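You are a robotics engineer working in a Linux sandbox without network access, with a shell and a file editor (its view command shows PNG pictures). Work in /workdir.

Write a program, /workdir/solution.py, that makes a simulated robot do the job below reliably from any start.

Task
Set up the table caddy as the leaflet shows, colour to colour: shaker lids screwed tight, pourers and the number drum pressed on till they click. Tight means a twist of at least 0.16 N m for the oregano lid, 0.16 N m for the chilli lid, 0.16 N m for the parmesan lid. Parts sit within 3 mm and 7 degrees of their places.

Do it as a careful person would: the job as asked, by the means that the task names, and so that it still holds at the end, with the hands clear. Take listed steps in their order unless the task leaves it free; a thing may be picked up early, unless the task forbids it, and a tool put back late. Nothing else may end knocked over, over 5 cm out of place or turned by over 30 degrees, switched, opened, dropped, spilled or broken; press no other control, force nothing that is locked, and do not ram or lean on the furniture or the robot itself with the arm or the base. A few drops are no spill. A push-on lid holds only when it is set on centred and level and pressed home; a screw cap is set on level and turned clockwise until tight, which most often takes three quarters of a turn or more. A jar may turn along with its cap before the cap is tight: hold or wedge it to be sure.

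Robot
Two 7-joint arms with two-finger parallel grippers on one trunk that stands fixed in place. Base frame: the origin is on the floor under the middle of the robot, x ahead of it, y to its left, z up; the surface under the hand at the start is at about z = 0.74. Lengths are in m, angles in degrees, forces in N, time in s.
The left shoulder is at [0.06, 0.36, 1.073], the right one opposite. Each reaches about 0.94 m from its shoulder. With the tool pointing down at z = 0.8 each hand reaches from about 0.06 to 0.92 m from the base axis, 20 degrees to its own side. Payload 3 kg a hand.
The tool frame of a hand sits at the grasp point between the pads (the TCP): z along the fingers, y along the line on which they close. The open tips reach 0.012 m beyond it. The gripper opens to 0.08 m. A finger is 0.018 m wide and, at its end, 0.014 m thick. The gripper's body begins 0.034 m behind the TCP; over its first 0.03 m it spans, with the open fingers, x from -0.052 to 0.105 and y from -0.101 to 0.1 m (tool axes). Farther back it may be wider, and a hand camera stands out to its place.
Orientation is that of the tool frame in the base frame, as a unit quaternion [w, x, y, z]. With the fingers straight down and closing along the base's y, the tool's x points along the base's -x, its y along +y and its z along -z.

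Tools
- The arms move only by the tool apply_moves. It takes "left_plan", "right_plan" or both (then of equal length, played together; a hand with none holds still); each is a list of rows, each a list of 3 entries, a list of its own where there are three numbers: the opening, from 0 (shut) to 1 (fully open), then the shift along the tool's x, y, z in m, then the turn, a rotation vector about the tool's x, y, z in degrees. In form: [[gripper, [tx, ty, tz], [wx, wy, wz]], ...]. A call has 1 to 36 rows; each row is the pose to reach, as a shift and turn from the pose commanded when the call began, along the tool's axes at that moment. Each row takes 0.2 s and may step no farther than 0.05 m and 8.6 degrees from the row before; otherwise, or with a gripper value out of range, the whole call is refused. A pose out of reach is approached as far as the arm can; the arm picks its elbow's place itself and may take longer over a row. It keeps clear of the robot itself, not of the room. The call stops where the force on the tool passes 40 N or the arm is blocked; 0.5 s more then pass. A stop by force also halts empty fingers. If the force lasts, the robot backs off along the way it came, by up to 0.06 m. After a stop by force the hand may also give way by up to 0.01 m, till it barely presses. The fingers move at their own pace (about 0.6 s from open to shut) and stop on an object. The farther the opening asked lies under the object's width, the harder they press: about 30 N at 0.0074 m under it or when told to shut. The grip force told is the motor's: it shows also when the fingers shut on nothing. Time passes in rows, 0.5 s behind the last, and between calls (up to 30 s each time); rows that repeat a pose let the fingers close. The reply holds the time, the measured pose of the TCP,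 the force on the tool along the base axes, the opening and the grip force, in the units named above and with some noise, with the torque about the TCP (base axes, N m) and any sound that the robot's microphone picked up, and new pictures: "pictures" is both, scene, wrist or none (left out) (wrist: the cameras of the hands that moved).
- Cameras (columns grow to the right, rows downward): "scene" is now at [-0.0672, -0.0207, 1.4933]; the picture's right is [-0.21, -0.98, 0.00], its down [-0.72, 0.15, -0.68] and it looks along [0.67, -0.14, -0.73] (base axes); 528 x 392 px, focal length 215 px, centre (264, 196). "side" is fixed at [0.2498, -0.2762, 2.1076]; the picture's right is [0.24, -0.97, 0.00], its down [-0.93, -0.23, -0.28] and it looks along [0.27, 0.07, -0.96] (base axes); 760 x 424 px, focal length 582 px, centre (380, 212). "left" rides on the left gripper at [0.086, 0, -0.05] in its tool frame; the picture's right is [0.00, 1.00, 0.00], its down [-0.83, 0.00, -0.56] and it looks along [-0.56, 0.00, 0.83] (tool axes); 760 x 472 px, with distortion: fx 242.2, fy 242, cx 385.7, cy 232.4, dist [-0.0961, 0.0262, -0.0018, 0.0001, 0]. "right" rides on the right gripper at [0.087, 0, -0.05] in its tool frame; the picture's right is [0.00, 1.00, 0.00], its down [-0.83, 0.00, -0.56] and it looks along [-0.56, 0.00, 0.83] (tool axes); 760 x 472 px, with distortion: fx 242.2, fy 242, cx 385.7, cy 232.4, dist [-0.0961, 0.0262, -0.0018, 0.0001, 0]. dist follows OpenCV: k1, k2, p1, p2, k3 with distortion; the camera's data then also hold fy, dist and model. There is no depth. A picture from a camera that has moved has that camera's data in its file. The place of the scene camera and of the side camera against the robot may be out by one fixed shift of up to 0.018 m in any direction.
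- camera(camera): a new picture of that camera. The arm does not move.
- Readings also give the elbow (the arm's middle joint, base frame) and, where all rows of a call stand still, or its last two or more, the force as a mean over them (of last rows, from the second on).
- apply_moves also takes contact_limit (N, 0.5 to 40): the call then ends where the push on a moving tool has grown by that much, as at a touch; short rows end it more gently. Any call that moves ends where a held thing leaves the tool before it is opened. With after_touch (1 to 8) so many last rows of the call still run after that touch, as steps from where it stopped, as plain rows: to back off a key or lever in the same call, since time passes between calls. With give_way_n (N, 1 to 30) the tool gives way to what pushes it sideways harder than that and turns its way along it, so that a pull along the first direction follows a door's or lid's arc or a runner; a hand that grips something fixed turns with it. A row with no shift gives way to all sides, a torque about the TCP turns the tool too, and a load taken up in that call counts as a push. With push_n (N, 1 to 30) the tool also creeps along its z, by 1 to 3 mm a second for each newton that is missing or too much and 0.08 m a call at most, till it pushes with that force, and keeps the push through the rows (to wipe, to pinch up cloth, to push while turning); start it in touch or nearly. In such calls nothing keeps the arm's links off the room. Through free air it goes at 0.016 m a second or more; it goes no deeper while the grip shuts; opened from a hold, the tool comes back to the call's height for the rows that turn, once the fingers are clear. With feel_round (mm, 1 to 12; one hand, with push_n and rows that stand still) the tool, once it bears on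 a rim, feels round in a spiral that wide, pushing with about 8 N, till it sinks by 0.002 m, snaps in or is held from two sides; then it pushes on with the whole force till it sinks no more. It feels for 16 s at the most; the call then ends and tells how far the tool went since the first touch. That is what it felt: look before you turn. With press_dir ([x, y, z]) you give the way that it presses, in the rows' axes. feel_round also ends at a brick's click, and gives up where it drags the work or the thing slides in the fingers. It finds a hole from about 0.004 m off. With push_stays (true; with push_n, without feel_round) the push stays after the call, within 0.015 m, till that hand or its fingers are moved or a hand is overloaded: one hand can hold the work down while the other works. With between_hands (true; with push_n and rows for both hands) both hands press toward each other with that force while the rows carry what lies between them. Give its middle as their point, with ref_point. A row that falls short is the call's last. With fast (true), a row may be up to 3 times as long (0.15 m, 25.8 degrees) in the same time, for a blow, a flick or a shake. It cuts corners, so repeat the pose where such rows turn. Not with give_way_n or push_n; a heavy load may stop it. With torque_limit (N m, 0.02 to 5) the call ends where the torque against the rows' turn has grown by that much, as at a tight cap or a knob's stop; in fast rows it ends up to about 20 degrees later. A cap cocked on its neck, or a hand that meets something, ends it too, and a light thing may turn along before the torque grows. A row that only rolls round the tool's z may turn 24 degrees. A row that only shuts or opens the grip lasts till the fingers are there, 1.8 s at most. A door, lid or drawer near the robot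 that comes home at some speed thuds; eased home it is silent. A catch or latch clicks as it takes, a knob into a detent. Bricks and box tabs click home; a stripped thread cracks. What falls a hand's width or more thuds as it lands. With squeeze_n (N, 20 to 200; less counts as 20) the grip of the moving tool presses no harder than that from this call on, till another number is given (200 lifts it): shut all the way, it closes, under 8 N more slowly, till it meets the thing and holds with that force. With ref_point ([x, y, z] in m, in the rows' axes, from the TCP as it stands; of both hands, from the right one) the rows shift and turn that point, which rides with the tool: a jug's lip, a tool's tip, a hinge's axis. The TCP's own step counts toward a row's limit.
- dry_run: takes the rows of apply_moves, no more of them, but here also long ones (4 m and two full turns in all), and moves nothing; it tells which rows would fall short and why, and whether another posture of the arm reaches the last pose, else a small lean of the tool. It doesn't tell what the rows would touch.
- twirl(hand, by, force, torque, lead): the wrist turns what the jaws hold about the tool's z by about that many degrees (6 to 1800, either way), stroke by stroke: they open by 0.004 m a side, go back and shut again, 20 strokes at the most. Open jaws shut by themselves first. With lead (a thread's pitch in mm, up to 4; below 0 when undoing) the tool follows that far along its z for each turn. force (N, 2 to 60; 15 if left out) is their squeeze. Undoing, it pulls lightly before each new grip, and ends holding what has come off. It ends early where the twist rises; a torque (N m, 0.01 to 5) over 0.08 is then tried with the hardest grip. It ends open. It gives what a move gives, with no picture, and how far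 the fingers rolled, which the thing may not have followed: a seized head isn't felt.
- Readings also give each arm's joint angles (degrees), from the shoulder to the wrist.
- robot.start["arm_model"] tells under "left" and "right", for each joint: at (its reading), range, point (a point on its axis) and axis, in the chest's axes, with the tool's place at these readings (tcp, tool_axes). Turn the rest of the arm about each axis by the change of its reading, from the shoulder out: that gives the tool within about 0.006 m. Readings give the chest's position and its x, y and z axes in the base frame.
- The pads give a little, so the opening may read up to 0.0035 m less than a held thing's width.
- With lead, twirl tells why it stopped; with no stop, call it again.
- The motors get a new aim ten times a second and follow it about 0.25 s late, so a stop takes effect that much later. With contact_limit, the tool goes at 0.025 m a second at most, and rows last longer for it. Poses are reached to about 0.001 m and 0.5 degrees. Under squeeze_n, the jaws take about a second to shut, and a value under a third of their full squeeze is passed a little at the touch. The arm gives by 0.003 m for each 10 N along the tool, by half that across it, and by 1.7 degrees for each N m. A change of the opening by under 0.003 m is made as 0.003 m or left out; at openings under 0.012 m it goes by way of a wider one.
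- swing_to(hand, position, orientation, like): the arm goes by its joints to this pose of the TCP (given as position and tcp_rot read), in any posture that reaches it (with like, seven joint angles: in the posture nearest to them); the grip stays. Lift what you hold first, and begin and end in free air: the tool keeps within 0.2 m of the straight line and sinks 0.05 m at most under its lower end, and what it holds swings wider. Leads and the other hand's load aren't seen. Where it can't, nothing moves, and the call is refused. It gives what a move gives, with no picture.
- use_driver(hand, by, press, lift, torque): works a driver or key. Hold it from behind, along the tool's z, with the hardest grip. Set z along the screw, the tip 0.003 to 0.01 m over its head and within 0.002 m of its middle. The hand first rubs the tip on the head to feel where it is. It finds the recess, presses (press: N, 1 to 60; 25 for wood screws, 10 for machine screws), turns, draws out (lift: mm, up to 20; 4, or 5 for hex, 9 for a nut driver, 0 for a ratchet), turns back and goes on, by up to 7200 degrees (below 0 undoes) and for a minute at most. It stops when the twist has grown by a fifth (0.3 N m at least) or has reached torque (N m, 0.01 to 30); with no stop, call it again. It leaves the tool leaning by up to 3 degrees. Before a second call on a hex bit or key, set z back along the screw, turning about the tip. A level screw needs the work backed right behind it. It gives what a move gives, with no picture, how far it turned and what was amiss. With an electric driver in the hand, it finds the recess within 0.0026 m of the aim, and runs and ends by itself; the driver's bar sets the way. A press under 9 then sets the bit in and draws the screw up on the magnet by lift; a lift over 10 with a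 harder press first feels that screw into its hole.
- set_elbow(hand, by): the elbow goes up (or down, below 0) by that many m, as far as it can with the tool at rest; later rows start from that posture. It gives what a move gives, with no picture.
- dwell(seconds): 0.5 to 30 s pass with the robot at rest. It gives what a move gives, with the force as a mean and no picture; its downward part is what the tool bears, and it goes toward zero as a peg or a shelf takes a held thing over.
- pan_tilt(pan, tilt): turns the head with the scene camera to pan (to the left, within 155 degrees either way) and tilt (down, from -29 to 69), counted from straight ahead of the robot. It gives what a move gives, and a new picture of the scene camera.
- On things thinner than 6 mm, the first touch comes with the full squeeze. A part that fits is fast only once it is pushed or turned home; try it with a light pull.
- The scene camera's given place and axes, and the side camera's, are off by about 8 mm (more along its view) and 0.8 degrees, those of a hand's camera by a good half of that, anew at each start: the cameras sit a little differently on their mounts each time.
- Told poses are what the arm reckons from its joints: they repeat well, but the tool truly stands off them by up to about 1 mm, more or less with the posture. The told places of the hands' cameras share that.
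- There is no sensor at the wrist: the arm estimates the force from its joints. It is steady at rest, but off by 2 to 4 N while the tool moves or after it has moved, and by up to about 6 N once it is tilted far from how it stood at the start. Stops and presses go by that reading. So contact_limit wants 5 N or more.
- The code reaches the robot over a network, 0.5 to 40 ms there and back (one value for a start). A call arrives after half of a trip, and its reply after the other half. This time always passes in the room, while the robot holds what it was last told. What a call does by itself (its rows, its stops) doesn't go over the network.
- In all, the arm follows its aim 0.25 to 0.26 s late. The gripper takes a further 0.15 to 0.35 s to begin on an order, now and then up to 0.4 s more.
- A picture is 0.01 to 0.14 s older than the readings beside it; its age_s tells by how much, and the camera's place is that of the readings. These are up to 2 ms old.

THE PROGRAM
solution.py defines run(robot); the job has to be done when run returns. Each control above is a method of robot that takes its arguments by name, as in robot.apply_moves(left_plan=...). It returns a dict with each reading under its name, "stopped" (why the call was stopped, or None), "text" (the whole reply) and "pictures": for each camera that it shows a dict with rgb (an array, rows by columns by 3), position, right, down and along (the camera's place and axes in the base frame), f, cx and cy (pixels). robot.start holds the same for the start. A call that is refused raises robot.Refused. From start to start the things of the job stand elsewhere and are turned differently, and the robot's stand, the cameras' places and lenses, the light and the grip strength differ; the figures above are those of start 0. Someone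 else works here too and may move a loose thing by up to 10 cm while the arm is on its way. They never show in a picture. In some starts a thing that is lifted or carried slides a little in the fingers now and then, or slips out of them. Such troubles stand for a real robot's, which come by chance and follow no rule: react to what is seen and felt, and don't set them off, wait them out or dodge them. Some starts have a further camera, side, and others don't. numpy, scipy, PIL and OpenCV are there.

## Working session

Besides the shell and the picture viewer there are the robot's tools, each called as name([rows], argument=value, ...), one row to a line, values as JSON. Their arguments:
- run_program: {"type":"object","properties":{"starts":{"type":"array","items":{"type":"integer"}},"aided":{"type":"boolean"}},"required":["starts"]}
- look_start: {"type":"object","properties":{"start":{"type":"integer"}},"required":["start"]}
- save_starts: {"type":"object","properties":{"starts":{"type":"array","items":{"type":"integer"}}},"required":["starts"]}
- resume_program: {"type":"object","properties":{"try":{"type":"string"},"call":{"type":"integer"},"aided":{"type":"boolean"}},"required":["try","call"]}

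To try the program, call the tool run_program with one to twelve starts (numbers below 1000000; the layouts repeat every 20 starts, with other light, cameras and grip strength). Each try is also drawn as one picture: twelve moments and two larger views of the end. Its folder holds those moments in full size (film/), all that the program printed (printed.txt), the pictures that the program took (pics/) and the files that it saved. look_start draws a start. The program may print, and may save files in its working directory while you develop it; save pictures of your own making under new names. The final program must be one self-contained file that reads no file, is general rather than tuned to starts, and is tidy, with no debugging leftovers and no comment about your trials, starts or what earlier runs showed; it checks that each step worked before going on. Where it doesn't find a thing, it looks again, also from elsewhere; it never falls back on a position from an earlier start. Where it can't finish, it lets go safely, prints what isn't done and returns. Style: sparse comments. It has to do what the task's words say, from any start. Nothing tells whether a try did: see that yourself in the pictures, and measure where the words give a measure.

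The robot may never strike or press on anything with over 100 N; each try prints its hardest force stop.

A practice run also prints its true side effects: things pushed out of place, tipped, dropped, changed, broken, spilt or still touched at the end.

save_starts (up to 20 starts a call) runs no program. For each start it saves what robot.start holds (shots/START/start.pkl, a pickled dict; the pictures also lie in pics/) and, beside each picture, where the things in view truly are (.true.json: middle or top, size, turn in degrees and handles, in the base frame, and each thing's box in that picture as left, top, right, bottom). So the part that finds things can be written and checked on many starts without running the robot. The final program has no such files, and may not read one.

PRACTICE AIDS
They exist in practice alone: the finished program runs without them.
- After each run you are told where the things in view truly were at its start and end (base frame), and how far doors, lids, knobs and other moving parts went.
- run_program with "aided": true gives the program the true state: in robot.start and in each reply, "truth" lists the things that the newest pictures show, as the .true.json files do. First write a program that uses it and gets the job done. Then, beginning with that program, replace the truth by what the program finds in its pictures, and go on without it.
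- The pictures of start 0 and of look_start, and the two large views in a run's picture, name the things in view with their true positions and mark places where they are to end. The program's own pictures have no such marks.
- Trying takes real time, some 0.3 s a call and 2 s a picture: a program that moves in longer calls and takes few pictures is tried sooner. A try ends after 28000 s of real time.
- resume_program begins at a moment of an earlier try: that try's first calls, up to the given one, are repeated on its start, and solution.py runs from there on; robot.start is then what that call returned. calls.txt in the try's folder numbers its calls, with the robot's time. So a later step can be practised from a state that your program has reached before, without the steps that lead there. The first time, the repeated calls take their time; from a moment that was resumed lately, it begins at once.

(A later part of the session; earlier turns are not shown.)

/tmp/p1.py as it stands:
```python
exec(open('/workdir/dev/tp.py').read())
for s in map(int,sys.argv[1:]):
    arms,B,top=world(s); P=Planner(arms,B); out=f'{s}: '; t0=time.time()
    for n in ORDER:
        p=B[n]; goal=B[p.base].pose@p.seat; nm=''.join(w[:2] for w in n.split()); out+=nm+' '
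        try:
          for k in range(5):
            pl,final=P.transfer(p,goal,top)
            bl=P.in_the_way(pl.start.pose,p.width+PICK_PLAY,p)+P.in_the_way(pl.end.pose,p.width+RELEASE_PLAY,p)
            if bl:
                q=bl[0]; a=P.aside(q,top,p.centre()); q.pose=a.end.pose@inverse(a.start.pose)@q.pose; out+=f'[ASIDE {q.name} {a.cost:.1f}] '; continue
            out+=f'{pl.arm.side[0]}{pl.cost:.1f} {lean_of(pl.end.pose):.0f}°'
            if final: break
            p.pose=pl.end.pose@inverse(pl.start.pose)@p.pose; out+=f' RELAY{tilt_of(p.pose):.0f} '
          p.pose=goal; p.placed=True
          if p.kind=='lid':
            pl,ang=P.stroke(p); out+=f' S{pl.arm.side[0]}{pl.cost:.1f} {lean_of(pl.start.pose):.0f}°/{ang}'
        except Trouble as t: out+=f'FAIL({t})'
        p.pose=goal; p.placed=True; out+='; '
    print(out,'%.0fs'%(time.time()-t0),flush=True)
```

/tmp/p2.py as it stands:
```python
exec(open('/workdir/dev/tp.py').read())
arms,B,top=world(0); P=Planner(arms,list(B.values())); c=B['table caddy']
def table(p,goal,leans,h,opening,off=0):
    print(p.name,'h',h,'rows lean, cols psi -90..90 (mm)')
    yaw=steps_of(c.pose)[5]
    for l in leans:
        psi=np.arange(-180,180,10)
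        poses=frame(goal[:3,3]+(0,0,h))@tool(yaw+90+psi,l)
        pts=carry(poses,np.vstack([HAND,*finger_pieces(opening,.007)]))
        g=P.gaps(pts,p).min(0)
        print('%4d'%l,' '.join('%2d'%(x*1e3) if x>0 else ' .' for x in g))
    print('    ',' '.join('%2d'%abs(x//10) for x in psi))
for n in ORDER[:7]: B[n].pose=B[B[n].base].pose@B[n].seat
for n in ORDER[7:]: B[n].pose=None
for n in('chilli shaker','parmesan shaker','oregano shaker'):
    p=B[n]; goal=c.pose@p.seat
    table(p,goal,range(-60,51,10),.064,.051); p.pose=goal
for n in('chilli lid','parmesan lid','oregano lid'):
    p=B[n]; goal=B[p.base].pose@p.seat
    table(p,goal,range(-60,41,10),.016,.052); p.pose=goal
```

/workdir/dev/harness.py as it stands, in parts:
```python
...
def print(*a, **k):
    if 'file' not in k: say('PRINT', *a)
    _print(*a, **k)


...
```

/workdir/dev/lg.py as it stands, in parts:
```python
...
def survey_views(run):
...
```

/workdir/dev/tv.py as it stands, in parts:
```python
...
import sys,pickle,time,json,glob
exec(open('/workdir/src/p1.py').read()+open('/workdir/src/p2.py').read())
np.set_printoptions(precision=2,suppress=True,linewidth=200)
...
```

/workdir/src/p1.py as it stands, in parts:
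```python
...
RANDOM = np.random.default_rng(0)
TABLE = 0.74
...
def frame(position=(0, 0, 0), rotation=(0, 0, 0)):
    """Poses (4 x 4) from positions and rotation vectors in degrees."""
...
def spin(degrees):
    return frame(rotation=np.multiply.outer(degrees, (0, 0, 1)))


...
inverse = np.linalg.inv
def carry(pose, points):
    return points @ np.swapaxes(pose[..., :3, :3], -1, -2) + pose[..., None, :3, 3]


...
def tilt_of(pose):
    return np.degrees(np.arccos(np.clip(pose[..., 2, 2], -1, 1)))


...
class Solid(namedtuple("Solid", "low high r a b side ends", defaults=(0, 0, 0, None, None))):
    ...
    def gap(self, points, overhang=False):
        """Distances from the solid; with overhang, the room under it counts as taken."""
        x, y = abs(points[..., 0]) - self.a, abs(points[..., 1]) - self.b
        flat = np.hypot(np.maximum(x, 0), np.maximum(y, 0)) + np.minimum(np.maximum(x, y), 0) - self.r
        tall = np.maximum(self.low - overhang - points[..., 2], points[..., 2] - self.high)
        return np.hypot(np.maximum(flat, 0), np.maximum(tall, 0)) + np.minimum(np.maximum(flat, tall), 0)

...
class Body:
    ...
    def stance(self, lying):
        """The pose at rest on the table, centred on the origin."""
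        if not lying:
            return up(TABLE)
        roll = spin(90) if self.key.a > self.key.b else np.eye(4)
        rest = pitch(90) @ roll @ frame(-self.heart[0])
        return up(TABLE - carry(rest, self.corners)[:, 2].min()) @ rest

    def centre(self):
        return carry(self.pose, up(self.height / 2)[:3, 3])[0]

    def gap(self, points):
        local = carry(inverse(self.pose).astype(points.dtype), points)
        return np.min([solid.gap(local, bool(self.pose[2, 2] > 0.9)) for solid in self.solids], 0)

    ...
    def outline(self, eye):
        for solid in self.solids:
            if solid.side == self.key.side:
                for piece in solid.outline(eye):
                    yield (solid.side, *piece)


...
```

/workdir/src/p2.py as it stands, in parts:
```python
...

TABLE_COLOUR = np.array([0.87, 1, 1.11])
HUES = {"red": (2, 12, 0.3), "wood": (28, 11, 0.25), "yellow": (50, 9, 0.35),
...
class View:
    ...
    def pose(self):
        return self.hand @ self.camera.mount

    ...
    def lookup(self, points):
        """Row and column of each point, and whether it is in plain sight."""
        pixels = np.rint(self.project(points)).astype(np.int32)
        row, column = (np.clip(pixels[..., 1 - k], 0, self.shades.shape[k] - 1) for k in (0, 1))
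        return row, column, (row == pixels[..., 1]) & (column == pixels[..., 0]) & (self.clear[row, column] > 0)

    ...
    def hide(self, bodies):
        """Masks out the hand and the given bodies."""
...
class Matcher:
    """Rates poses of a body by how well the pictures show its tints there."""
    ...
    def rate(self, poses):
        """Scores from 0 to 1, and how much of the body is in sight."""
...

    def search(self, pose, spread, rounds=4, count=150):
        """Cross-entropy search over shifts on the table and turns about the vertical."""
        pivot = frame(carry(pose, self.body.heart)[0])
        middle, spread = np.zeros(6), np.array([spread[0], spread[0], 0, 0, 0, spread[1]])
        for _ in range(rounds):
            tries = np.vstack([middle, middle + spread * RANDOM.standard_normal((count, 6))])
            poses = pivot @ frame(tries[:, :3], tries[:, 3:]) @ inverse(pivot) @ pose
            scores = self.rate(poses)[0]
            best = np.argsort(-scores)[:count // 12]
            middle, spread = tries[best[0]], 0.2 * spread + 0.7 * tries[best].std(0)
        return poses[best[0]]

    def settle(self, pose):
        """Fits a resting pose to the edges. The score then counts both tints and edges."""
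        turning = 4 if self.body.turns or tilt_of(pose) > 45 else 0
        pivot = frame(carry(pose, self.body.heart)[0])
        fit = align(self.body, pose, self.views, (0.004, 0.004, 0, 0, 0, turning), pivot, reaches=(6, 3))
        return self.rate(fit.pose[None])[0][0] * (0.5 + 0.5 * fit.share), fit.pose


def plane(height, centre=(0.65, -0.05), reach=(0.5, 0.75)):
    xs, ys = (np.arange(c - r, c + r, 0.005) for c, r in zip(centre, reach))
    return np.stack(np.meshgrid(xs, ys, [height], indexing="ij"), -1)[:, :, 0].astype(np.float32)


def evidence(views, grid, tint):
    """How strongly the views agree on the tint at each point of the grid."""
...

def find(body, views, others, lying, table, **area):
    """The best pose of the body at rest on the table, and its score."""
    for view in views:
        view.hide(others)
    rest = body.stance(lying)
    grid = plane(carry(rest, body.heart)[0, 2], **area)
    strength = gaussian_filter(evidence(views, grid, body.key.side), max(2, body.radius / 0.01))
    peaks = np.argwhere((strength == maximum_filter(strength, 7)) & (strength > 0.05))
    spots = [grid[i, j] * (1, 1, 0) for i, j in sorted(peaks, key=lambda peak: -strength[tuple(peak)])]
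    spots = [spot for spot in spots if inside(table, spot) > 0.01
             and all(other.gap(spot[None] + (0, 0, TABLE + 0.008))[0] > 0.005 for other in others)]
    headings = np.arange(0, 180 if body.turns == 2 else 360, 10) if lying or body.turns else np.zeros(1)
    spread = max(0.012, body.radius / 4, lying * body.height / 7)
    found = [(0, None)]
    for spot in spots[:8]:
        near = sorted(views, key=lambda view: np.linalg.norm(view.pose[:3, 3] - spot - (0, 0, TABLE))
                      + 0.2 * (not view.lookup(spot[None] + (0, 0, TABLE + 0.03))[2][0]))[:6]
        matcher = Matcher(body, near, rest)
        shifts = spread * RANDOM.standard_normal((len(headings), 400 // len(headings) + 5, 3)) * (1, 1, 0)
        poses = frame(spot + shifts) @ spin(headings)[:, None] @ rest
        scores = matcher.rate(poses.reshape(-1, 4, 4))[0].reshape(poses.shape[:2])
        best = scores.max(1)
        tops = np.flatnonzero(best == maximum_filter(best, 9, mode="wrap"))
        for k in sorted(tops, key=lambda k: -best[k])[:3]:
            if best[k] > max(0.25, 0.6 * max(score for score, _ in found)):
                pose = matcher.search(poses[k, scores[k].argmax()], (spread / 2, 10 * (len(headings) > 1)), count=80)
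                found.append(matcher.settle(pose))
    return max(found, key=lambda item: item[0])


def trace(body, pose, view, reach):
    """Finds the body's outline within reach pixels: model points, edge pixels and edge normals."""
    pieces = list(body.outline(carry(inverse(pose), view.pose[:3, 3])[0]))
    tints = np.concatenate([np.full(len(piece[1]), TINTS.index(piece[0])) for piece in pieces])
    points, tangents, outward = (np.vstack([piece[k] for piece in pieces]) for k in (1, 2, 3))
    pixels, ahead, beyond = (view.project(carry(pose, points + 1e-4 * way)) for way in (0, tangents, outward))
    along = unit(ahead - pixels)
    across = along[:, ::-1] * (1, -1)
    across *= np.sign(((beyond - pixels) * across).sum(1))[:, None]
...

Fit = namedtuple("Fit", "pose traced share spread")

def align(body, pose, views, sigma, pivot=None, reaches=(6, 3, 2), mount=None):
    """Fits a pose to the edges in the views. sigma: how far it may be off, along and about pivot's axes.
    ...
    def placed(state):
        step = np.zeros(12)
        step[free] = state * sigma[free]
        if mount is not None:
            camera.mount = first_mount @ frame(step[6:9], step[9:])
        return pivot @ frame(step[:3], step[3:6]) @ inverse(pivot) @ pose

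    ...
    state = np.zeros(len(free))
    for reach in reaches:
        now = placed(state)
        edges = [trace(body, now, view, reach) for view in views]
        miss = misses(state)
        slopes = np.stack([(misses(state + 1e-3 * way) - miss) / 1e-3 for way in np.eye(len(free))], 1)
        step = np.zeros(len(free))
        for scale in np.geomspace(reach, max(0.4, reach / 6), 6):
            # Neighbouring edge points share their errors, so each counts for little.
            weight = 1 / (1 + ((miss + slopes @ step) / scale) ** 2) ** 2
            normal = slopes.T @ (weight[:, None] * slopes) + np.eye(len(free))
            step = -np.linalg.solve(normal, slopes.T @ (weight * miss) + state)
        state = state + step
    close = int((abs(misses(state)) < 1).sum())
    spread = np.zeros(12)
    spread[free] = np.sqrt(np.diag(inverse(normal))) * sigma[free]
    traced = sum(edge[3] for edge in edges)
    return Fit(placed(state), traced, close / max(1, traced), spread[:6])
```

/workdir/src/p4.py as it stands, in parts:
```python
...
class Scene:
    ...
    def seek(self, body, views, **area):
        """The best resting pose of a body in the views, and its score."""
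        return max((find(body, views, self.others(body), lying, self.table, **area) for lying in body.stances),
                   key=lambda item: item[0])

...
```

View /workdir/v/a.png

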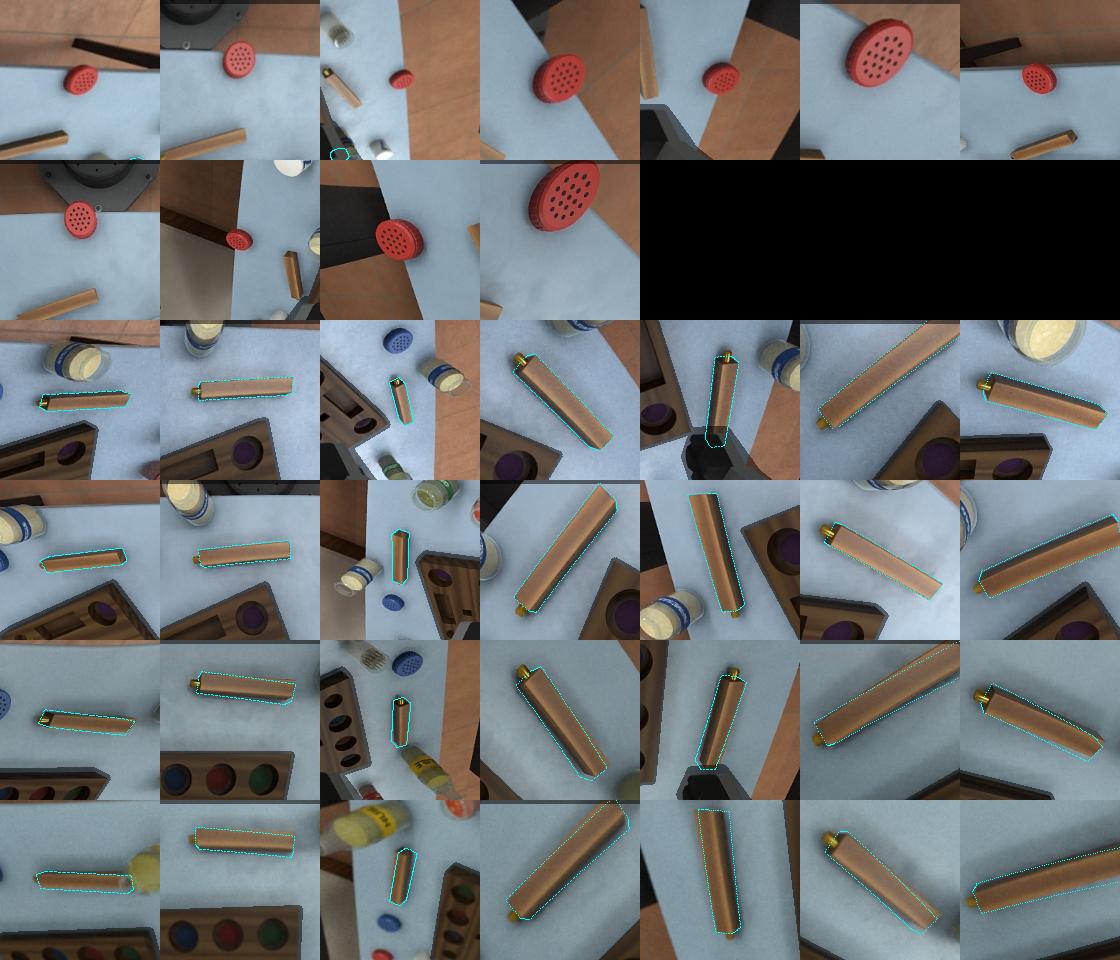

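```bash
cd /workdir && python3 - <<'E'
p=open('src/p2.py').read()
a=p.index('def find('); b=p.index('def trace(')
p=p[:a]+'''def find(body, views, others, lying, table, **area):
    """The best pose of the body at rest on the table, and its score."""
    for view in views:
        view.hide(others)
    rest = body.stance(lying)
    grid = plane(carry(rest, body.heart)[0, 2], **area)
    on_top = np.zeros(grid.shape[:2], np.uint8)
    cv2.fillConvexPoly(on_top, np.rint((table[:, 0, ::-1] - grid[0, 0, 1::-1]) / GRID).astype(np.int32), 1)
    strength = gaussian_filter(on_top * evidence(views, grid, body.key.side), max(2, body.radius / 0.01))
    peaks = np.argwhere((strength == maximum_filter(strength, 7)) & (strength > 0.05))
    spots = [grid[i, j] * (1, 1, 0) for i, j in sorted(peaks, key=lambda peak: -strength[tuple(peak)])]
    spots = [spot for spot in spots if all(other.gap(spot + (0, 0, TABLE + 0.008))[0] > 0.005 for other in others)]
    headings = np.arange(0, 180 if body.turns == 2 else 360, 10) if lying or body.turns else np.zeros(1)
    spread = max(0.012, body.radius / 4) * np.array([1, 1, 0]) if not lying else np.array([body.height / 4, 0.005, 0])
    found = [(0, None)]
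    for spot in spots[:8]:
        near = sorted(views, key=lambda view: np.linalg.norm(view.pose[:3, 3] - spot - (0, 0, TABLE))
                      + 0.2 * (not view.lookup(spot[None] + (0, 0, TABLE + 0.03))[2][0]))[:6]
        matcher = Matcher(body, near, rest)
        shifts = spread * RANDOM.standard_normal((len(headings), 400 // len(headings) + 10, 3))
        poses = frame(spot) @ spin(headings)[:, None] @ frame(shifts) @ rest
        scores = matcher.rate(poses.reshape(-1, 4, 4))[0].reshape(poses.shape[:2])
        best = scores.max(1)
        tops = np.flatnonzero(best == maximum_filter(best, 9, mode="wrap"))
        for k in sorted(tops, key=lambda k: -best[k])[:3]:
            if best[k] > max(0.25, 0.6 * max(score for score, _ in found)):
                start = poses[k, scores[k].argmax()]
                found.append(matcher.settle(matcher.search(start, spread[0] / 2, 10 * (len(headings) > 1), count=80)))
    return max(found, key=lambda item: item[0])


'''+p[b:]
p=p.replace('''    def search(self, pose, spread, rounds=4, count=150):''','''    def search(self, pose, shift, turn, rounds=4, count=200):''')
p=p.replace("np.array([spread[0], spread[0], 0, 0, 0, spread[1]])","np.array([shift, shift, 0, 0, 0, turn])")
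p=p.replace("np.arange(c - r, c + r, 0.005)","np.arange(c - r, c + r, GRID)").replace('TABLE_COLOUR = np','GRID = 0.005\nTABLE_COLOUR = np',1)
p=p.replace('''        return self.rate(fit.pose[None])[0][0] * (0.5 + 0.5 * fit.share), fit.pose''','''        return self.rate(fit.pose[None])[0][0] * (0.5 + 0.5 * (fit.close + 5) / (fit.traced + 10)), fit.pose''')
p=p.replace('''Fit = namedtuple("Fit", "pose traced share spread")''','''Fit = namedtuple("Fit", "pose traced close share")''')
p=p.replace('''    spread = np.zeros(12)
    spread[free] = np.sqrt(np.diag(inverse(normal))) * sigma[free]
''','').replace("return Fit(placed(state), traced, close / max(1, traced), spread[:6])","return Fit(placed(state), traced, close, close / max(1, traced))")
p=p.replace("weight = 1 / (1 + ((miss","weight = EDGE_WEIGHT / (1 + ((miss").replace("GRID = 0.005\n","GRID, EDGE_WEIGHT = 0.005, 0.15\n")
p=p.replace('''            # Neighbouring edge points share their errors, so each counts for little.
''','')
open('src/p2.py','w').write(p)
p=open('src/p1.py').read()
p=p.replace("            if solid.side == self.key.side:\n","            if solid.side == self.key.side or solid.ends:\n")
open('src/p1.py','w').write(p)
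E
cat > /tmp/v2.py <<'E'
exec(open('/workdir/dev/lg.py').read())
old=Matcher.settle; REC=[]
def settle(self,pose):
    turning = 4 if self.body.turns or tilt_of(pose) > 45 else 0
    fit = align(self.body, pose, self.views, (0.004, 0.004, 0, 0, 0, turning), frame(carry(pose, self.body.heart)[0]), reaches=(6, 3))
    r=self.rate(fit.pose[None])[0][0]; sh=(fit.close+5)/(fit.traced+10); c=carry(fit.pose,np.array([[0,0,self.body.height/2]]))[0]; d=np.linalg.norm(c[:2]-T[self.body.name]['centre'][:2])
    REC.append((self.body.kind,r,sh,d,run,self.body.name)); return r*(.5+.5*sh),fit.pose
Matcher.settle=settle
for run in sys.argv[1:]:
    views,sc,T=survey_views(run); out=run; t0=time.time()
    for p in sc.parts.values():
        s,p.pose=sc.seek(p,views); d=np.linalg.norm(p.centre()[:2]-T[p.name]['centre'][:2])*1e3 if p.pose is not None else 999
        out+=f" {''.join(w[:2] for w in p.name.split())} {s:.2f}"+(f'({d:.0f}!)' if d>4 else '')
    print(out,'%.1f'%(time.time()-t0))
    for p in sc.parts.values():
        keep=p.pose; p.pose=None; find(p,views,[sc.caddy,sc.leaflet],p.lying,sc.table); p.pose=keep
pickle.dump(REC,open('/tmp/rec.pkl','wb'))
for kind in sorted({r[0] for r in REC}):
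    R=np.array([r[1:4] for r in REC if r[0]==kind]); t=R[R[:,2]<.004]; f=R[R[:,2]>.04]
    q=lambda a:np.percentile(a,[0,10,50,90,100]).round(2) if len(a) else None
    print(kind,'true rate',q(t[:,0]),'share',q(t[:,1]),'| false rate',q(f[:,0]),'share',q(f[:,1]))
E
python3 /tmp/v2.py $(ls runs | grep -E "^01[45]")
```

```text
014_start0 nabu 0.84 orli 0.83 chli 0.77 pali 0.83 oicr 0.80 vicr 0.71 orsh 0.51 chsh 0.69 pash 0.71 oipo 0.77 vipo 0.79 nupo 0.46(39!) nudr 0.71 todi 0.79 8.6
014_start13 nabu 0.71 orli 0.72 chli 0.74 pali 0.74 oicr 0.80 vicr 0.63 orsh 0.55 chsh 0.60 pash 0.76 oipo 0.68 vipo 0.66 nupo 0.56 nudr 0.68 todi 0.77 8.8
014_start17 nabu 0.96 orli 0.82 chli 0.82 pali 0.84 oicr 0.85 vicr 0.72 orsh 0.60 chsh 0.62 pash 0.64 oipo 0.74 vipo 0.80 nupo 0.34(74!) nudr 0.78 todi 0.80 8.6
014_start4 nabu 0.69 orli 0.66 chli 0.66 pali 0.66 oicr 0.68 vicr 0.56 orsh 0.44 chsh 0.49 pash 0.50 oipo 0.65 vipo 0.70 nupo 0.44 nudr 0.60 todi 0.67 8.1
014_start7 nabu 0.83 orli 0.73 chli 0.65 pali 0.74 oicr 0.72 vicr 0.72 orsh 0.55 chsh 0.44 pash 0.58 oipo 0.78 vipo 0.55 nupo 0.55 nudr 0.68 todi 0.75 8.5
015_start0 nabu 0.75 orli 0.80 chli 0.80 pali 0.81 oicr 0.73 vicr 0.72 orsh 0.52 chsh 0.66 pash 0.69 oipo 0.78 vipo 0.75 nupo 0.61 nudr 0.69 todi 0.78 8.2
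015_start13 nabu 0.76 orli 0.70 chli 0.72 pali 0.72 oicr 0.79 vicr 0.57 orsh 0.55 chsh 0.60 pash 0.72 oipo 0.61 vipo 0.56 nupo 0.55 nudr 0.63 todi 0.75 8.3
015_start17 nabu 0.90 orli 0.75 chli 0.75 pali 0.80 oicr 0.70 vicr 0.65 orsh 0.56 chsh 0.58 pash 0.56 oipo 0.73 vipo 0.66 nupo 0.51 nudr 0.75 todi 0.78 8.3
015_start2 nabu 0.89 orli 0.59 chli 0.72 pali 0.84 oicr 0.85 vicr 0.72 orsh 0.61 chsh 0.58 pash 0.59 oipo 0.71 vipo 0.77 nupo 0.55 nudr 0.68 todi 0.80 8.8
015_start4 nabu 0.69 orli 0.68 chli 0.67 pali 0.66 oicr 0.69 vicr 0.56 orsh 0.45 chsh 0.50 pash 0.51 oipo 0.62 vipo 0.69 nupo 0.42 nudr 0.59 todi 0.67 8.3
015_start9 nabu 0.43(34!) orli 0.59 chli 0.54 pali 0.81 oicr 0.74 vicr 0.67 orsh 0.55 chsh 0.56 pash 0.53(422!) oipo 0.67 vipo 0.71 nupo 0.46 nudr 0.65 todi 0.78 9.1
bundle true rate [0.86 0.86 0.96 0.99 1.  ] share [0.48 0.56 0.72 0.82 0.92] | false rate [0.31 0.36 0.42 0.47 0.95] share [0.   0.01 0.02 0.05 0.74]
cruet true rate [0.78 0.81 0.92 0.97 0.98] share [0.25 0.4  0.6  0.7  0.75] | false rate [0.4  0.43 0.5  0.56 0.59] share [0.02 0.02 0.04 0.06 0.1 ]
dispenser true rate [0.76 0.94 0.99 1.   1.  ] share [0.36 0.42 0.56 0.6  0.62] | false rate [0.49 0.79 0.87 0.91 0.92] share [0.02 0.04 0.05 0.16 0.29]
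drum true rate [0.78 0.8  0.88 0.93 0.94] share [0.38 0.42 0.49 0.64 0.68] | false rate [0.56 0.69 0.84 0.88 0.91] share [0.01 0.04 0.07 0.22 0.42]
lid true rate [0.5  0.8  0.95 0.98 1.  ] share [0.36 0.42 0.55 0.7  0.73] | false rate [0.26 0.41 0.82 0.86 0.89] share [0.03 0.06 0.16 0.23 0.28]
post true rate [0.61 0.67 0.72 0.76 0.77] share [0.31 0.32 0.45 0.68 0.7 ] | false rate [0.2  0.28 0.37 0.51 0.65] share [0.01 0.02 0.1  0.37 0.5 ]
pourer true rate [0.77 0.79 0.87 0.92 0.94] share [0.38 0.46 0.61 0.72 0.78] | false rate [0.35 0.41 0.62 0.8  0.85] share [0.02 0.05 0.09 0.12 0.17]
shaker true rate [0.57 0.73 0.81 0.92 0.93] share [0.2  0.25 0.38 0.52 0.62] | false rate [0.45 0.61 0.84 0.95 0.96] share [0.01 0.01 0.02 0.13 0.28]
```

```bash
cd /workdir && ls && wc -l src/*.py dev/*.py && cat src/p1.py
```

```text
dev
exp1.py
lib0.py
pics
runs
shots
solution.py
src
start0
v
   337 src/p1.py
   291 src/p2.py
   380 src/p3.py
   458 src/p4.py
     7 dev/build.py
    36 dev/cam.py
   149 dev/harness.py
    29 dev/kin.py
    69 dev/lg.py
    47 dev/mock.py
    26 dev/slides.py
    27 dev/tp.py
    48 dev/tv.py
    37 dev/x2.py
    32 dev/x3.py
    17 dev/x4.py
    82 dev/xcore.py
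  2072 total
"""Sets up the table caddy in the leaflet's order, guided by the wrist cameras."""
from collections import namedtuple
from itertools import product

import cv2
import numpy as np
from scipy.ndimage import gaussian_filter, gaussian_filter1d, maximum_filter
from scipy.spatial.transform import Rotation

cv2.setNumThreads(1)
RANDOM = np.random.default_rng(0)

TABLE = 0.74
DECK, WELL_FLOOR = 0.026, 0.008
WELLS = {
    "oil cruet": (-0.098, 0.048, 0, 0, 0.02465),
    "vinegar cruet": (0.098, 0.048, 0, 0, 0.02465),
    "napkin bundle": (0, 0.056, 0.05144, 0.01644, 0),
    "number post": (0, 0.006, 0.0103, 0.0103, 0),
    "oregano shaker": (-0.098, -0.048, 0, 0, 0.02267),
    "chilli shaker": (-0.033, -0.048, 0, 0, 0.02267),
    "parmesan shaker": (0.033, -0.048, 0, 0, 0.02267),
    "toothpick dispenser": (0.098, -0.048, 0, 0, 0.01668),
}
LIQUIDS, SPICES = ("oil", "vinegar"), ("oregano", "chilli", "parmesan")
SIDE_LEANS = (45, 55, 65, 75, 90, 110, -65, -75, -90, -110, -130)
COLOURS = {"oil": "yellow", "vinegar": "purple", "oregano": "green", "chilli": "red", "parmesan": "blue"}


# ---------------------------------------------------------------- geometry

def frame(position=(0, 0, 0), rotation=(0, 0, 0)):
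    """Poses (4 x 4) from positions and rotation vectors in degrees."""
    position, rotation = np.broadcast_arrays(np.asarray(position, float), np.asarray(rotation, float))
    pose = np.zeros(position.shape[:-1] + (4, 4))
    turns = Rotation.from_rotvec(rotation.reshape(-1, 3).copy(), degrees=True)
    pose[..., :3, :3] = turns.as_matrix().reshape(position.shape + (3,))
    pose[..., :3, 3] = position
    pose[..., 3, 3] = 1
    return pose


def up(height):
    return frame(np.multiply.outer(height, (0, 0, 1)))


def spin(degrees):
    return frame(rotation=np.multiply.outer(degrees, (0, 0, 1)))


def pitch(degrees):
    return frame(rotation=np.multiply.outer(degrees, (0, 1, 0)))


def tool(heading, lean):
    """Fingers down, then tipped forward by lean (the camera sinks) and turned to heading."""
    return spin(heading) @ pitch(180 - np.asarray(lean))


inverse = np.linalg.inv


def carry(pose, points):
    return points @ np.swapaxes(pose[..., :3, :3], -1, -2) + pose[..., None, :3, 3]


def steps_of(pose):
    """The shift and the rotation vector in degrees of one pose."""
    return np.r_[pose[:3, 3], Rotation.from_matrix(pose[:3, :3]).as_rotvec(degrees=True)]


def unit(vectors):
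    return vectors / (np.linalg.norm(vectors, axis=-1, keepdims=True) + 1e-12)


def tilt_of(pose):
    return np.degrees(np.arccos(np.clip(pose[..., 2, 2], -1, 1)))


def ramp(value, low, high):
    return np.clip((value - low) / (high - low), 0, 1)


def contour(a, b, r, spacing):
    """Points and outward normals round a circle of radius r or a rectangle of half sides a, b."""
    if r:
        angles = np.linspace(0, 2 * np.pi, max(8, round(2 * np.pi * r / spacing)), endpoint=False)
        normals = np.stack([np.cos(angles), np.sin(angles), 0 * angles], 1)
        return r * normals, normals
    points, normals = [], []
    for normal, offset, half in (((1, 0), a, b), ((0, 1), b, a), ((-1, 0), a, b), ((0, -1), b, a)):
        count = max(2, round(2 * half / spacing))
        for along in (np.arange(count) + 0.5 - count / 2) * 2 * half / count:
            points.append((normal[0] * offset - normal[1] * along, normal[1] * offset + normal[0] * along, 0))
            normals.append((*normal, 0))
    return np.array(points), np.array(normals, float)


def box_points(low, high, spacing):
    axes = [np.linspace(a, b, 2 + int((b - a) / spacing)) for a, b in zip(low, high)]
    grid = np.stack(np.meshgrid(*axes), -1).reshape(-1, 3)
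    return grid[(np.isclose(grid, low) | np.isclose(grid, high)).any(1)]


class Solid(namedtuple("Solid", "low high r a b side ends", defaults=(0, 0, 0, None, None))):
    """A cylinder (r) or a box (half sides a, b) on a body's z axis, with the tints of its faces."""

    def gap(self, points, overhang=False):
        """Distances from the solid; with overhang, the room under it counts as taken."""
        x, y = abs(points[..., 0]) - self.a, abs(points[..., 1]) - self.b
        flat = np.hypot(np.maximum(x, 0), np.maximum(y, 0)) + np.minimum(np.maximum(x, y), 0) - self.r
        tall = np.maximum(self.low - overhang - points[..., 2], points[..., 2] - self.high)
        return np.hypot(np.maximum(flat, 0), np.maximum(tall, 0)) + np.minimum(np.maximum(flat, tall), 0)

    def corners(self):
        if self.r:
            rim = contour(0, 0, self.r, self.r / 2)[0]
        else:
            rim = np.array([(x, y, 0) for x in (-self.a, self.a) for y in (-self.b, self.b)])
        return np.vstack([rim + (0, 0, self.low), rim + (0, 0, self.high)])

    def marks(self, spacing):
        """Sample points of the tinted faces as (tint, points, normals)."""
        rim, normals = contour(self.a, self.b, self.r, spacing)
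        if self.side:
            count = max(2, round((self.high - self.low) / spacing))
            for z in self.low + (np.arange(count) + 0.5) * (self.high - self.low) / count:
                yield self.side, rim + (0, 0, z), normals
        if self.ends:
            face = np.vstack([0.85 * rim, 0.45 * rim[::2]])
            for z, way in ((self.low, -1), (self.high, 1)):
                yield self.ends, face + (0, 0, z), np.tile((0, 0, way), (len(face), 1))

    def outline(self, eye):
        """Borders of the tinted region as seen from eye, as (points, tangents, outward directions)."""
        rim, normals = contour(self.a, self.b, self.r, 0.002)
        tangents = np.cross((0, 0, 1), normals)
        facing = (unit(eye - rim - (0, 0, self.high)) * normals).sum(1)
        for z, way in ((self.low, -1), (self.high, 1)):
            if self.ends and (eye[2] - z) * way > 0:
                shown = facing < 0
                yield rim[shown] + (0, 0, z), tangents[shown], normals[shown]
            else:
                shown = facing > 0.05
                yield rim[shown] + (0, 0, z), tangents[shown], np.tile((0, 0, way), (shown.sum(), 1))
        if self.r:
            half = np.arccos(min(1, self.r / np.hypot(*eye[:2])))
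            angles = np.arctan2(eye[1], eye[0]) + np.array([-half, half] if half else [])
            flanks = [(self.r * n, n) for n in np.stack([np.cos(angles), np.sin(angles), 0 * angles], 1)]
        else:
            flanks = []
            for x, y in ((1, 1), (1, -1), (-1, 1), (-1, -1)):
                sees_x, sees_y = eye[0] * x > self.a, eye[1] * y > self.b
                if sees_x != sees_y:
                    flanks.append((np.array([x * self.a, y * self.b, 0]), (0, y, 0) if sees_x else (x, 0, 0)))
        heights = np.arange(self.low + 0.001, self.high, 0.002)[:, None] * (0, 0, 1)
        for foot, normal in flanks:
            yield foot + heights, np.tile((0, 0, 1), (len(heights), 1)), np.tile(normal, (len(heights), 1))


class Body:
    """A thing on the table. Its frame sits in the middle of its base, with z along its axis."""

    def __init__(self, name, solids, turns=0, lying=False):
        self.name, self.kind = name, name.split()[-1]
        self.solids, self.turns, self.lying = solids, turns, lying
        self.pose, self.placed, self.on = None, False, None
        self.stances = [lying]
        self.corners = np.vstack([solid.corners() for solid in solids])
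        self.height = self.corners[:, 2].max()
        self.radius = np.hypot(*self.corners[:, :2].T).max()
        self.key = max(solids, key=lambda solid: (solid.side not in (None, "filled", "white"), solid.side == "white"))
        self.heart = np.array([[0, 0, (self.key.low + self.key.high) / 2]])

    def stance(self, lying):
        """The pose at rest on the table, centred on the origin."""
        if not lying:
            return up(TABLE)
        roll = spin(90) if self.key.a > self.key.b else np.eye(4)
        rest = pitch(90) @ roll @ frame(-self.heart[0])
        return up(TABLE - carry(rest, self.corners)[:, 2].min()) @ rest

    def centre(self):
        return carry(self.pose, up(self.height / 2)[:3, 3])[0]

    def gap(self, points):
        local = carry(inverse(self.pose).astype(points.dtype), points)
        return np.min([solid.gap(local, bool(self.pose[2, 2] > 0.9)) for solid in self.solids], 0)

    def marks(self):
        spacing = max(0.007, self.radius / 8, self.height / 12)
        return [mark for solid in self.solids for mark in solid.marks(spacing)]

    def surround(self, pose):
        """Marks of the bare table just round the body."""
        corners = carry(pose, self.corners)
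        angles = np.radians(np.arange(0, 360, 15))
        ways = np.stack([np.cos(angles), np.sin(angles)], 1)
        ring = cv2.convexHull((corners[:, None, :2] + 0.007 * ways).reshape(-1, 2).astype(np.float32))[:, 0]
        ring = np.vstack([ring, ring[:1]])
        run = np.r_[0, np.linalg.norm(np.diff(ring, axis=0), axis=1).cumsum()]
        stops = np.linspace(0, run[-1], 32, endpoint=False)
        points = np.stack([np.interp(stops, run, ring[:, 0]), np.interp(stops, run, ring[:, 1]), 0 * stops + TABLE], 1)
        outward = unit(np.cross(np.roll(points, -1, 0) - np.roll(points, 1, 0), (0, 0, 1)))
        normals = unit(outward * min(0.04, corners[:, 2].max() - TABLE) + (0, 0, 0.007))
        return "table", carry(inverse(pose), points), normals @ pose[:3, :3]

    def outline(self, eye):
        for solid in self.solids:
            if solid.side == self.key.side or solid.ends:
                for piece in solid.outline(eye):
                    yield (solid.side, *piece)


class Caddy(Body):
    def __init__(self):
        super().__init__("table caddy", [Solid(0, DECK, a=0.135, b=0.084, side="wood")], turns=1)
        self.empty = set(WELLS)

    def marks(self):
        grid = np.stack(np.meshgrid(np.linspace(-0.129, 0.129, 13), np.linspace(-0.079, 0.079, 9), [DECK]), -1)
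        grid = grid.reshape(-1, 3)
        marks = []
        for name, (x, y, a, b, r) in WELLS.items():
            grid = grid[Solid(0, 1, r, a, b).gap(grid - (x, y, 0)) > 0.002]
            colour = COLOURS.get(name.split()[0])
            if colour and len(self.empty) == len(WELLS):
                marks.append((colour, contour(0, 0, 0.009, 1)[0] + (x, y, WELL_FLOOR)))
        return [(tint, points, np.tile((0, 0, 1), (len(points), 1))) for tint, points in [("wood", grid)] + marks]

    def outline(self, eye):
        rim, normals = contour(self.key.a, self.key.b, 0, 0.004)
        far = ((eye - rim) * normals).sum(1) < 0
        yield "wood", rim[far] + (0, 0, DECK), np.cross((0, 0, 1), normals[far]), normals[far]
        for name in sorted(self.empty):
            x, y, a, b, r = WELLS[name]
            rim, normals = contour(a, b, r, 0.003)
            yield "light", rim + (x, y, DECK), np.cross((0, 0, 1), normals), -normals


class Leaflet(Body):
    """The tent card, with its printed face toward -y."""

    def __init__(self):
        slabs = [Solid(z, z + 0.0265, a=0.21, b=0.0965 * (1 - z / 0.265), side="white")
                 for z in np.arange(10) * 0.0265]
        super().__init__("leaflet", slabs, turns=1)

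    def marks(self):
        x, part = np.meshgrid(np.linspace(-0.203, 0.203, 15), (0.02, 0.1, 0.25, 0.45, 0.7, 0.97))
        points = np.stack([x, -0.0965 * (1 - part), 0.265 * part], -1).reshape(-1, 3)
        return [("white", points, np.tile((0, -0.94, 0.34), (len(points), 1)))]


def finger_pieces(opening, spacing):
    """Points on the convex pieces of both fingers."""
    pieces = []
    for low, high in ((-0.008, 0.012), (-0.021, -0.008), (-0.034, -0.021)):
        x, part, z = box_points((-0.009, 0, low), (0.009, 0.016, high), spacing).T
        inner, outer = (np.interp(z, (-0.021, -0.008, 0.012), ys) for ys in ((0.005, 0, 0), (0.026, 0.017, 0.014)))
        y = opening / 2 + inner + (outer - inner) * part / 0.016
        pieces += [np.stack([x, y, z], 1), np.stack([x, -y, z], 1)]
    return pieces


def tip_depth(lean):
    """How far the fingertips of a leaning hand reach below the TCP."""
    return 0.012 * np.cos(np.radians(lean)) + 0.009 * abs(np.sin(np.radians(lean)))


PALM = [box_points(low, high, spacing) for low, high, spacing in (
    ((-0.019, -0.102, -0.05), (0.019, 0.1, -0.034), 0.01), ((-0.024, -0.103, -0.105), (0.024, 0.1, -0.05), 0.013))]
HAND = np.vstack(PALM + [
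    box_points((-0.052, -0.017, -0.085), (-0.028, 0.017, -0.048), 0.01),
    carry(frame((0.087, 0, -0.05), (0, -34, 0)), box_points((-0.0125,) * 3, (0.0125,) * 3, 0.009)),
    np.linspace((0.02, 0, -0.08), (0.08, 0, -0.052), 10),
    box_points((-0.045, -0.045, -0.16), (0.045, 0.085, -0.115), 0.02)])


class Part(Body):
    """A body that goes onto a base: seat is its place there, and entry how far it sinks to get there."""

    def __init__(self, name, solids, width, base=None, seat=0, entry=DECK - WELL_FLOOR, **traits):
        super().__init__(name, solids, **traits)
        self.width, self.base, self.entry = width, base or "table caddy", entry
        self.seat = up(seat) if base else frame((*WELLS[name][:2], WELL_FLOOR))
        self.grips, self.grip_costs = np.zeros((0, 4, 4)), np.zeros(0)

    def allow(self, heights, leans, offsets=(0,), best=10):
        """Adds the ways to hold it that keep the palm and the camera off it and the fingertips off the table."""
        for height, lean, offset in product(heights, leans, offsets):
            if abs(lean) < 45:
                height = max(height, tip_depth(lean) + 0.002)
            else:
                offset -= np.sign(lean) * max(0, tip_depth(90 - abs(lean)) + 0.002 - self.width / 2)
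            grip = frame((offset, 0, height)) @ tool(0, lean)
            if min(solid.gap(carry(grip, HAND)).min() for solid in self.solids) > 0.003:
                self.grips = np.concatenate([self.grips, grip[None]])
                self.grip_costs = np.r_[self.grip_costs, abs(lean - best) / 30 + 10 * abs(offset)]
        return self


def make_parts():
    """The parts in the order in which they are looked for, the most distinct ones first."""
    parts = [Part("napkin bundle", [
        Solid(0, 0.036, a=0.05, b=0.015, side="white"), Solid(0.036, 0.06, a=0.05, b=0.015, side="blue"),
        Solid(0.06, 0.085, a=0.05, b=0.015, side="white", ends="white")], 0.03, turns=2)
        .allow([0.075], range(-40, 21, 10), np.arange(-4, 5) * 0.008, best=0)]
    for fill in SPICES:
        colour = COLOURS[fill]
        parts.append(Part(fill + " lid", [Solid(0, 0.016, 0.0225, side=colour, ends=colour)], 0.045,
                          fill + " shaker", 0.069, 0.007).allow([0], (-40, -30, -20, -10, 0, 10, 18, 25)))
    for fill in LIQUIDS:
        parts.append(Part(fill + " cruet", [
            Solid(0.005, 0.0365, 0.024, side="filled"), Solid(0.0365, 0.064, 0.0243, side=COLOURS[fill]),
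            Solid(0.064, 0.085, 0.024, side="filled"), Solid(0, 0.095, 0.024),
            Solid(0.095, 0.108, 0.019), Solid(0.108, 0.13, 0.011)], 0.022).allow([0.123], range(-20, 31, 10), best=15))
    for fill in SPICES:
        parts.append(Part(fill + " shaker", [
            Solid(0.005, 0.031, 0.022, side="filled"), Solid(0.031, 0.047, 0.0223, side=COLOURS[fill]),
            Solid(0.047, 0.058, 0.022, side="filled"), Solid(0, 0.064, 0.022), Solid(0.064, 0.076, 0.019)], 0.044)
            .allow((0.062, 0.068), range(-40, 41, 10)))
    for fill in LIQUIDS:
        parts.append(Part(fill + " pourer", [
            Solid(0, 0.019, 0.015, side=COLOURS[fill], ends=COLOURS[fill]), Solid(0.019, 0.024, 0.009),
            Solid(0.024, 0.052, 0.001, side="filled"), Solid(0.024, 0.052, 0.005)], 0.03,
            fill + " cruet", 0.117, 0.013, lying=True).allow([0.011], SIDE_LEANS, best=45))
    parts.append(Part("number post", [
        Solid(0, 0.13, a=0.01, b=0.01, side="wood", ends="wood"), Solid(0.13, 0.142, 0.004, side="yellow")], 0.02,
        turns=4, lying=True).allow([0.118], range(-20, 31, 10))
        .allow((0.015, 0.04, 0.065, 0.085, 0.1, 0.118), SIDE_LEANS, best=45))
    parts.append(Part("number drum", [Solid(0, 0.04, 0.021, side="white", ends="white")], 0.042,
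                      "number post", 0.13, 0.012).allow([0.026], range(-30, 31, 10)))
    parts.append(Part("toothpick dispenser", [
        Solid(0, 0.05, 0.016, side="white"), Solid(0.05, 0.064, 0.013, side="filled"), Solid(0.05, 0.072, 0.016)], 0.032)
        .allow([0.054], range(-40, 41, 10)))
    return {part.name: part for part in parts}
```

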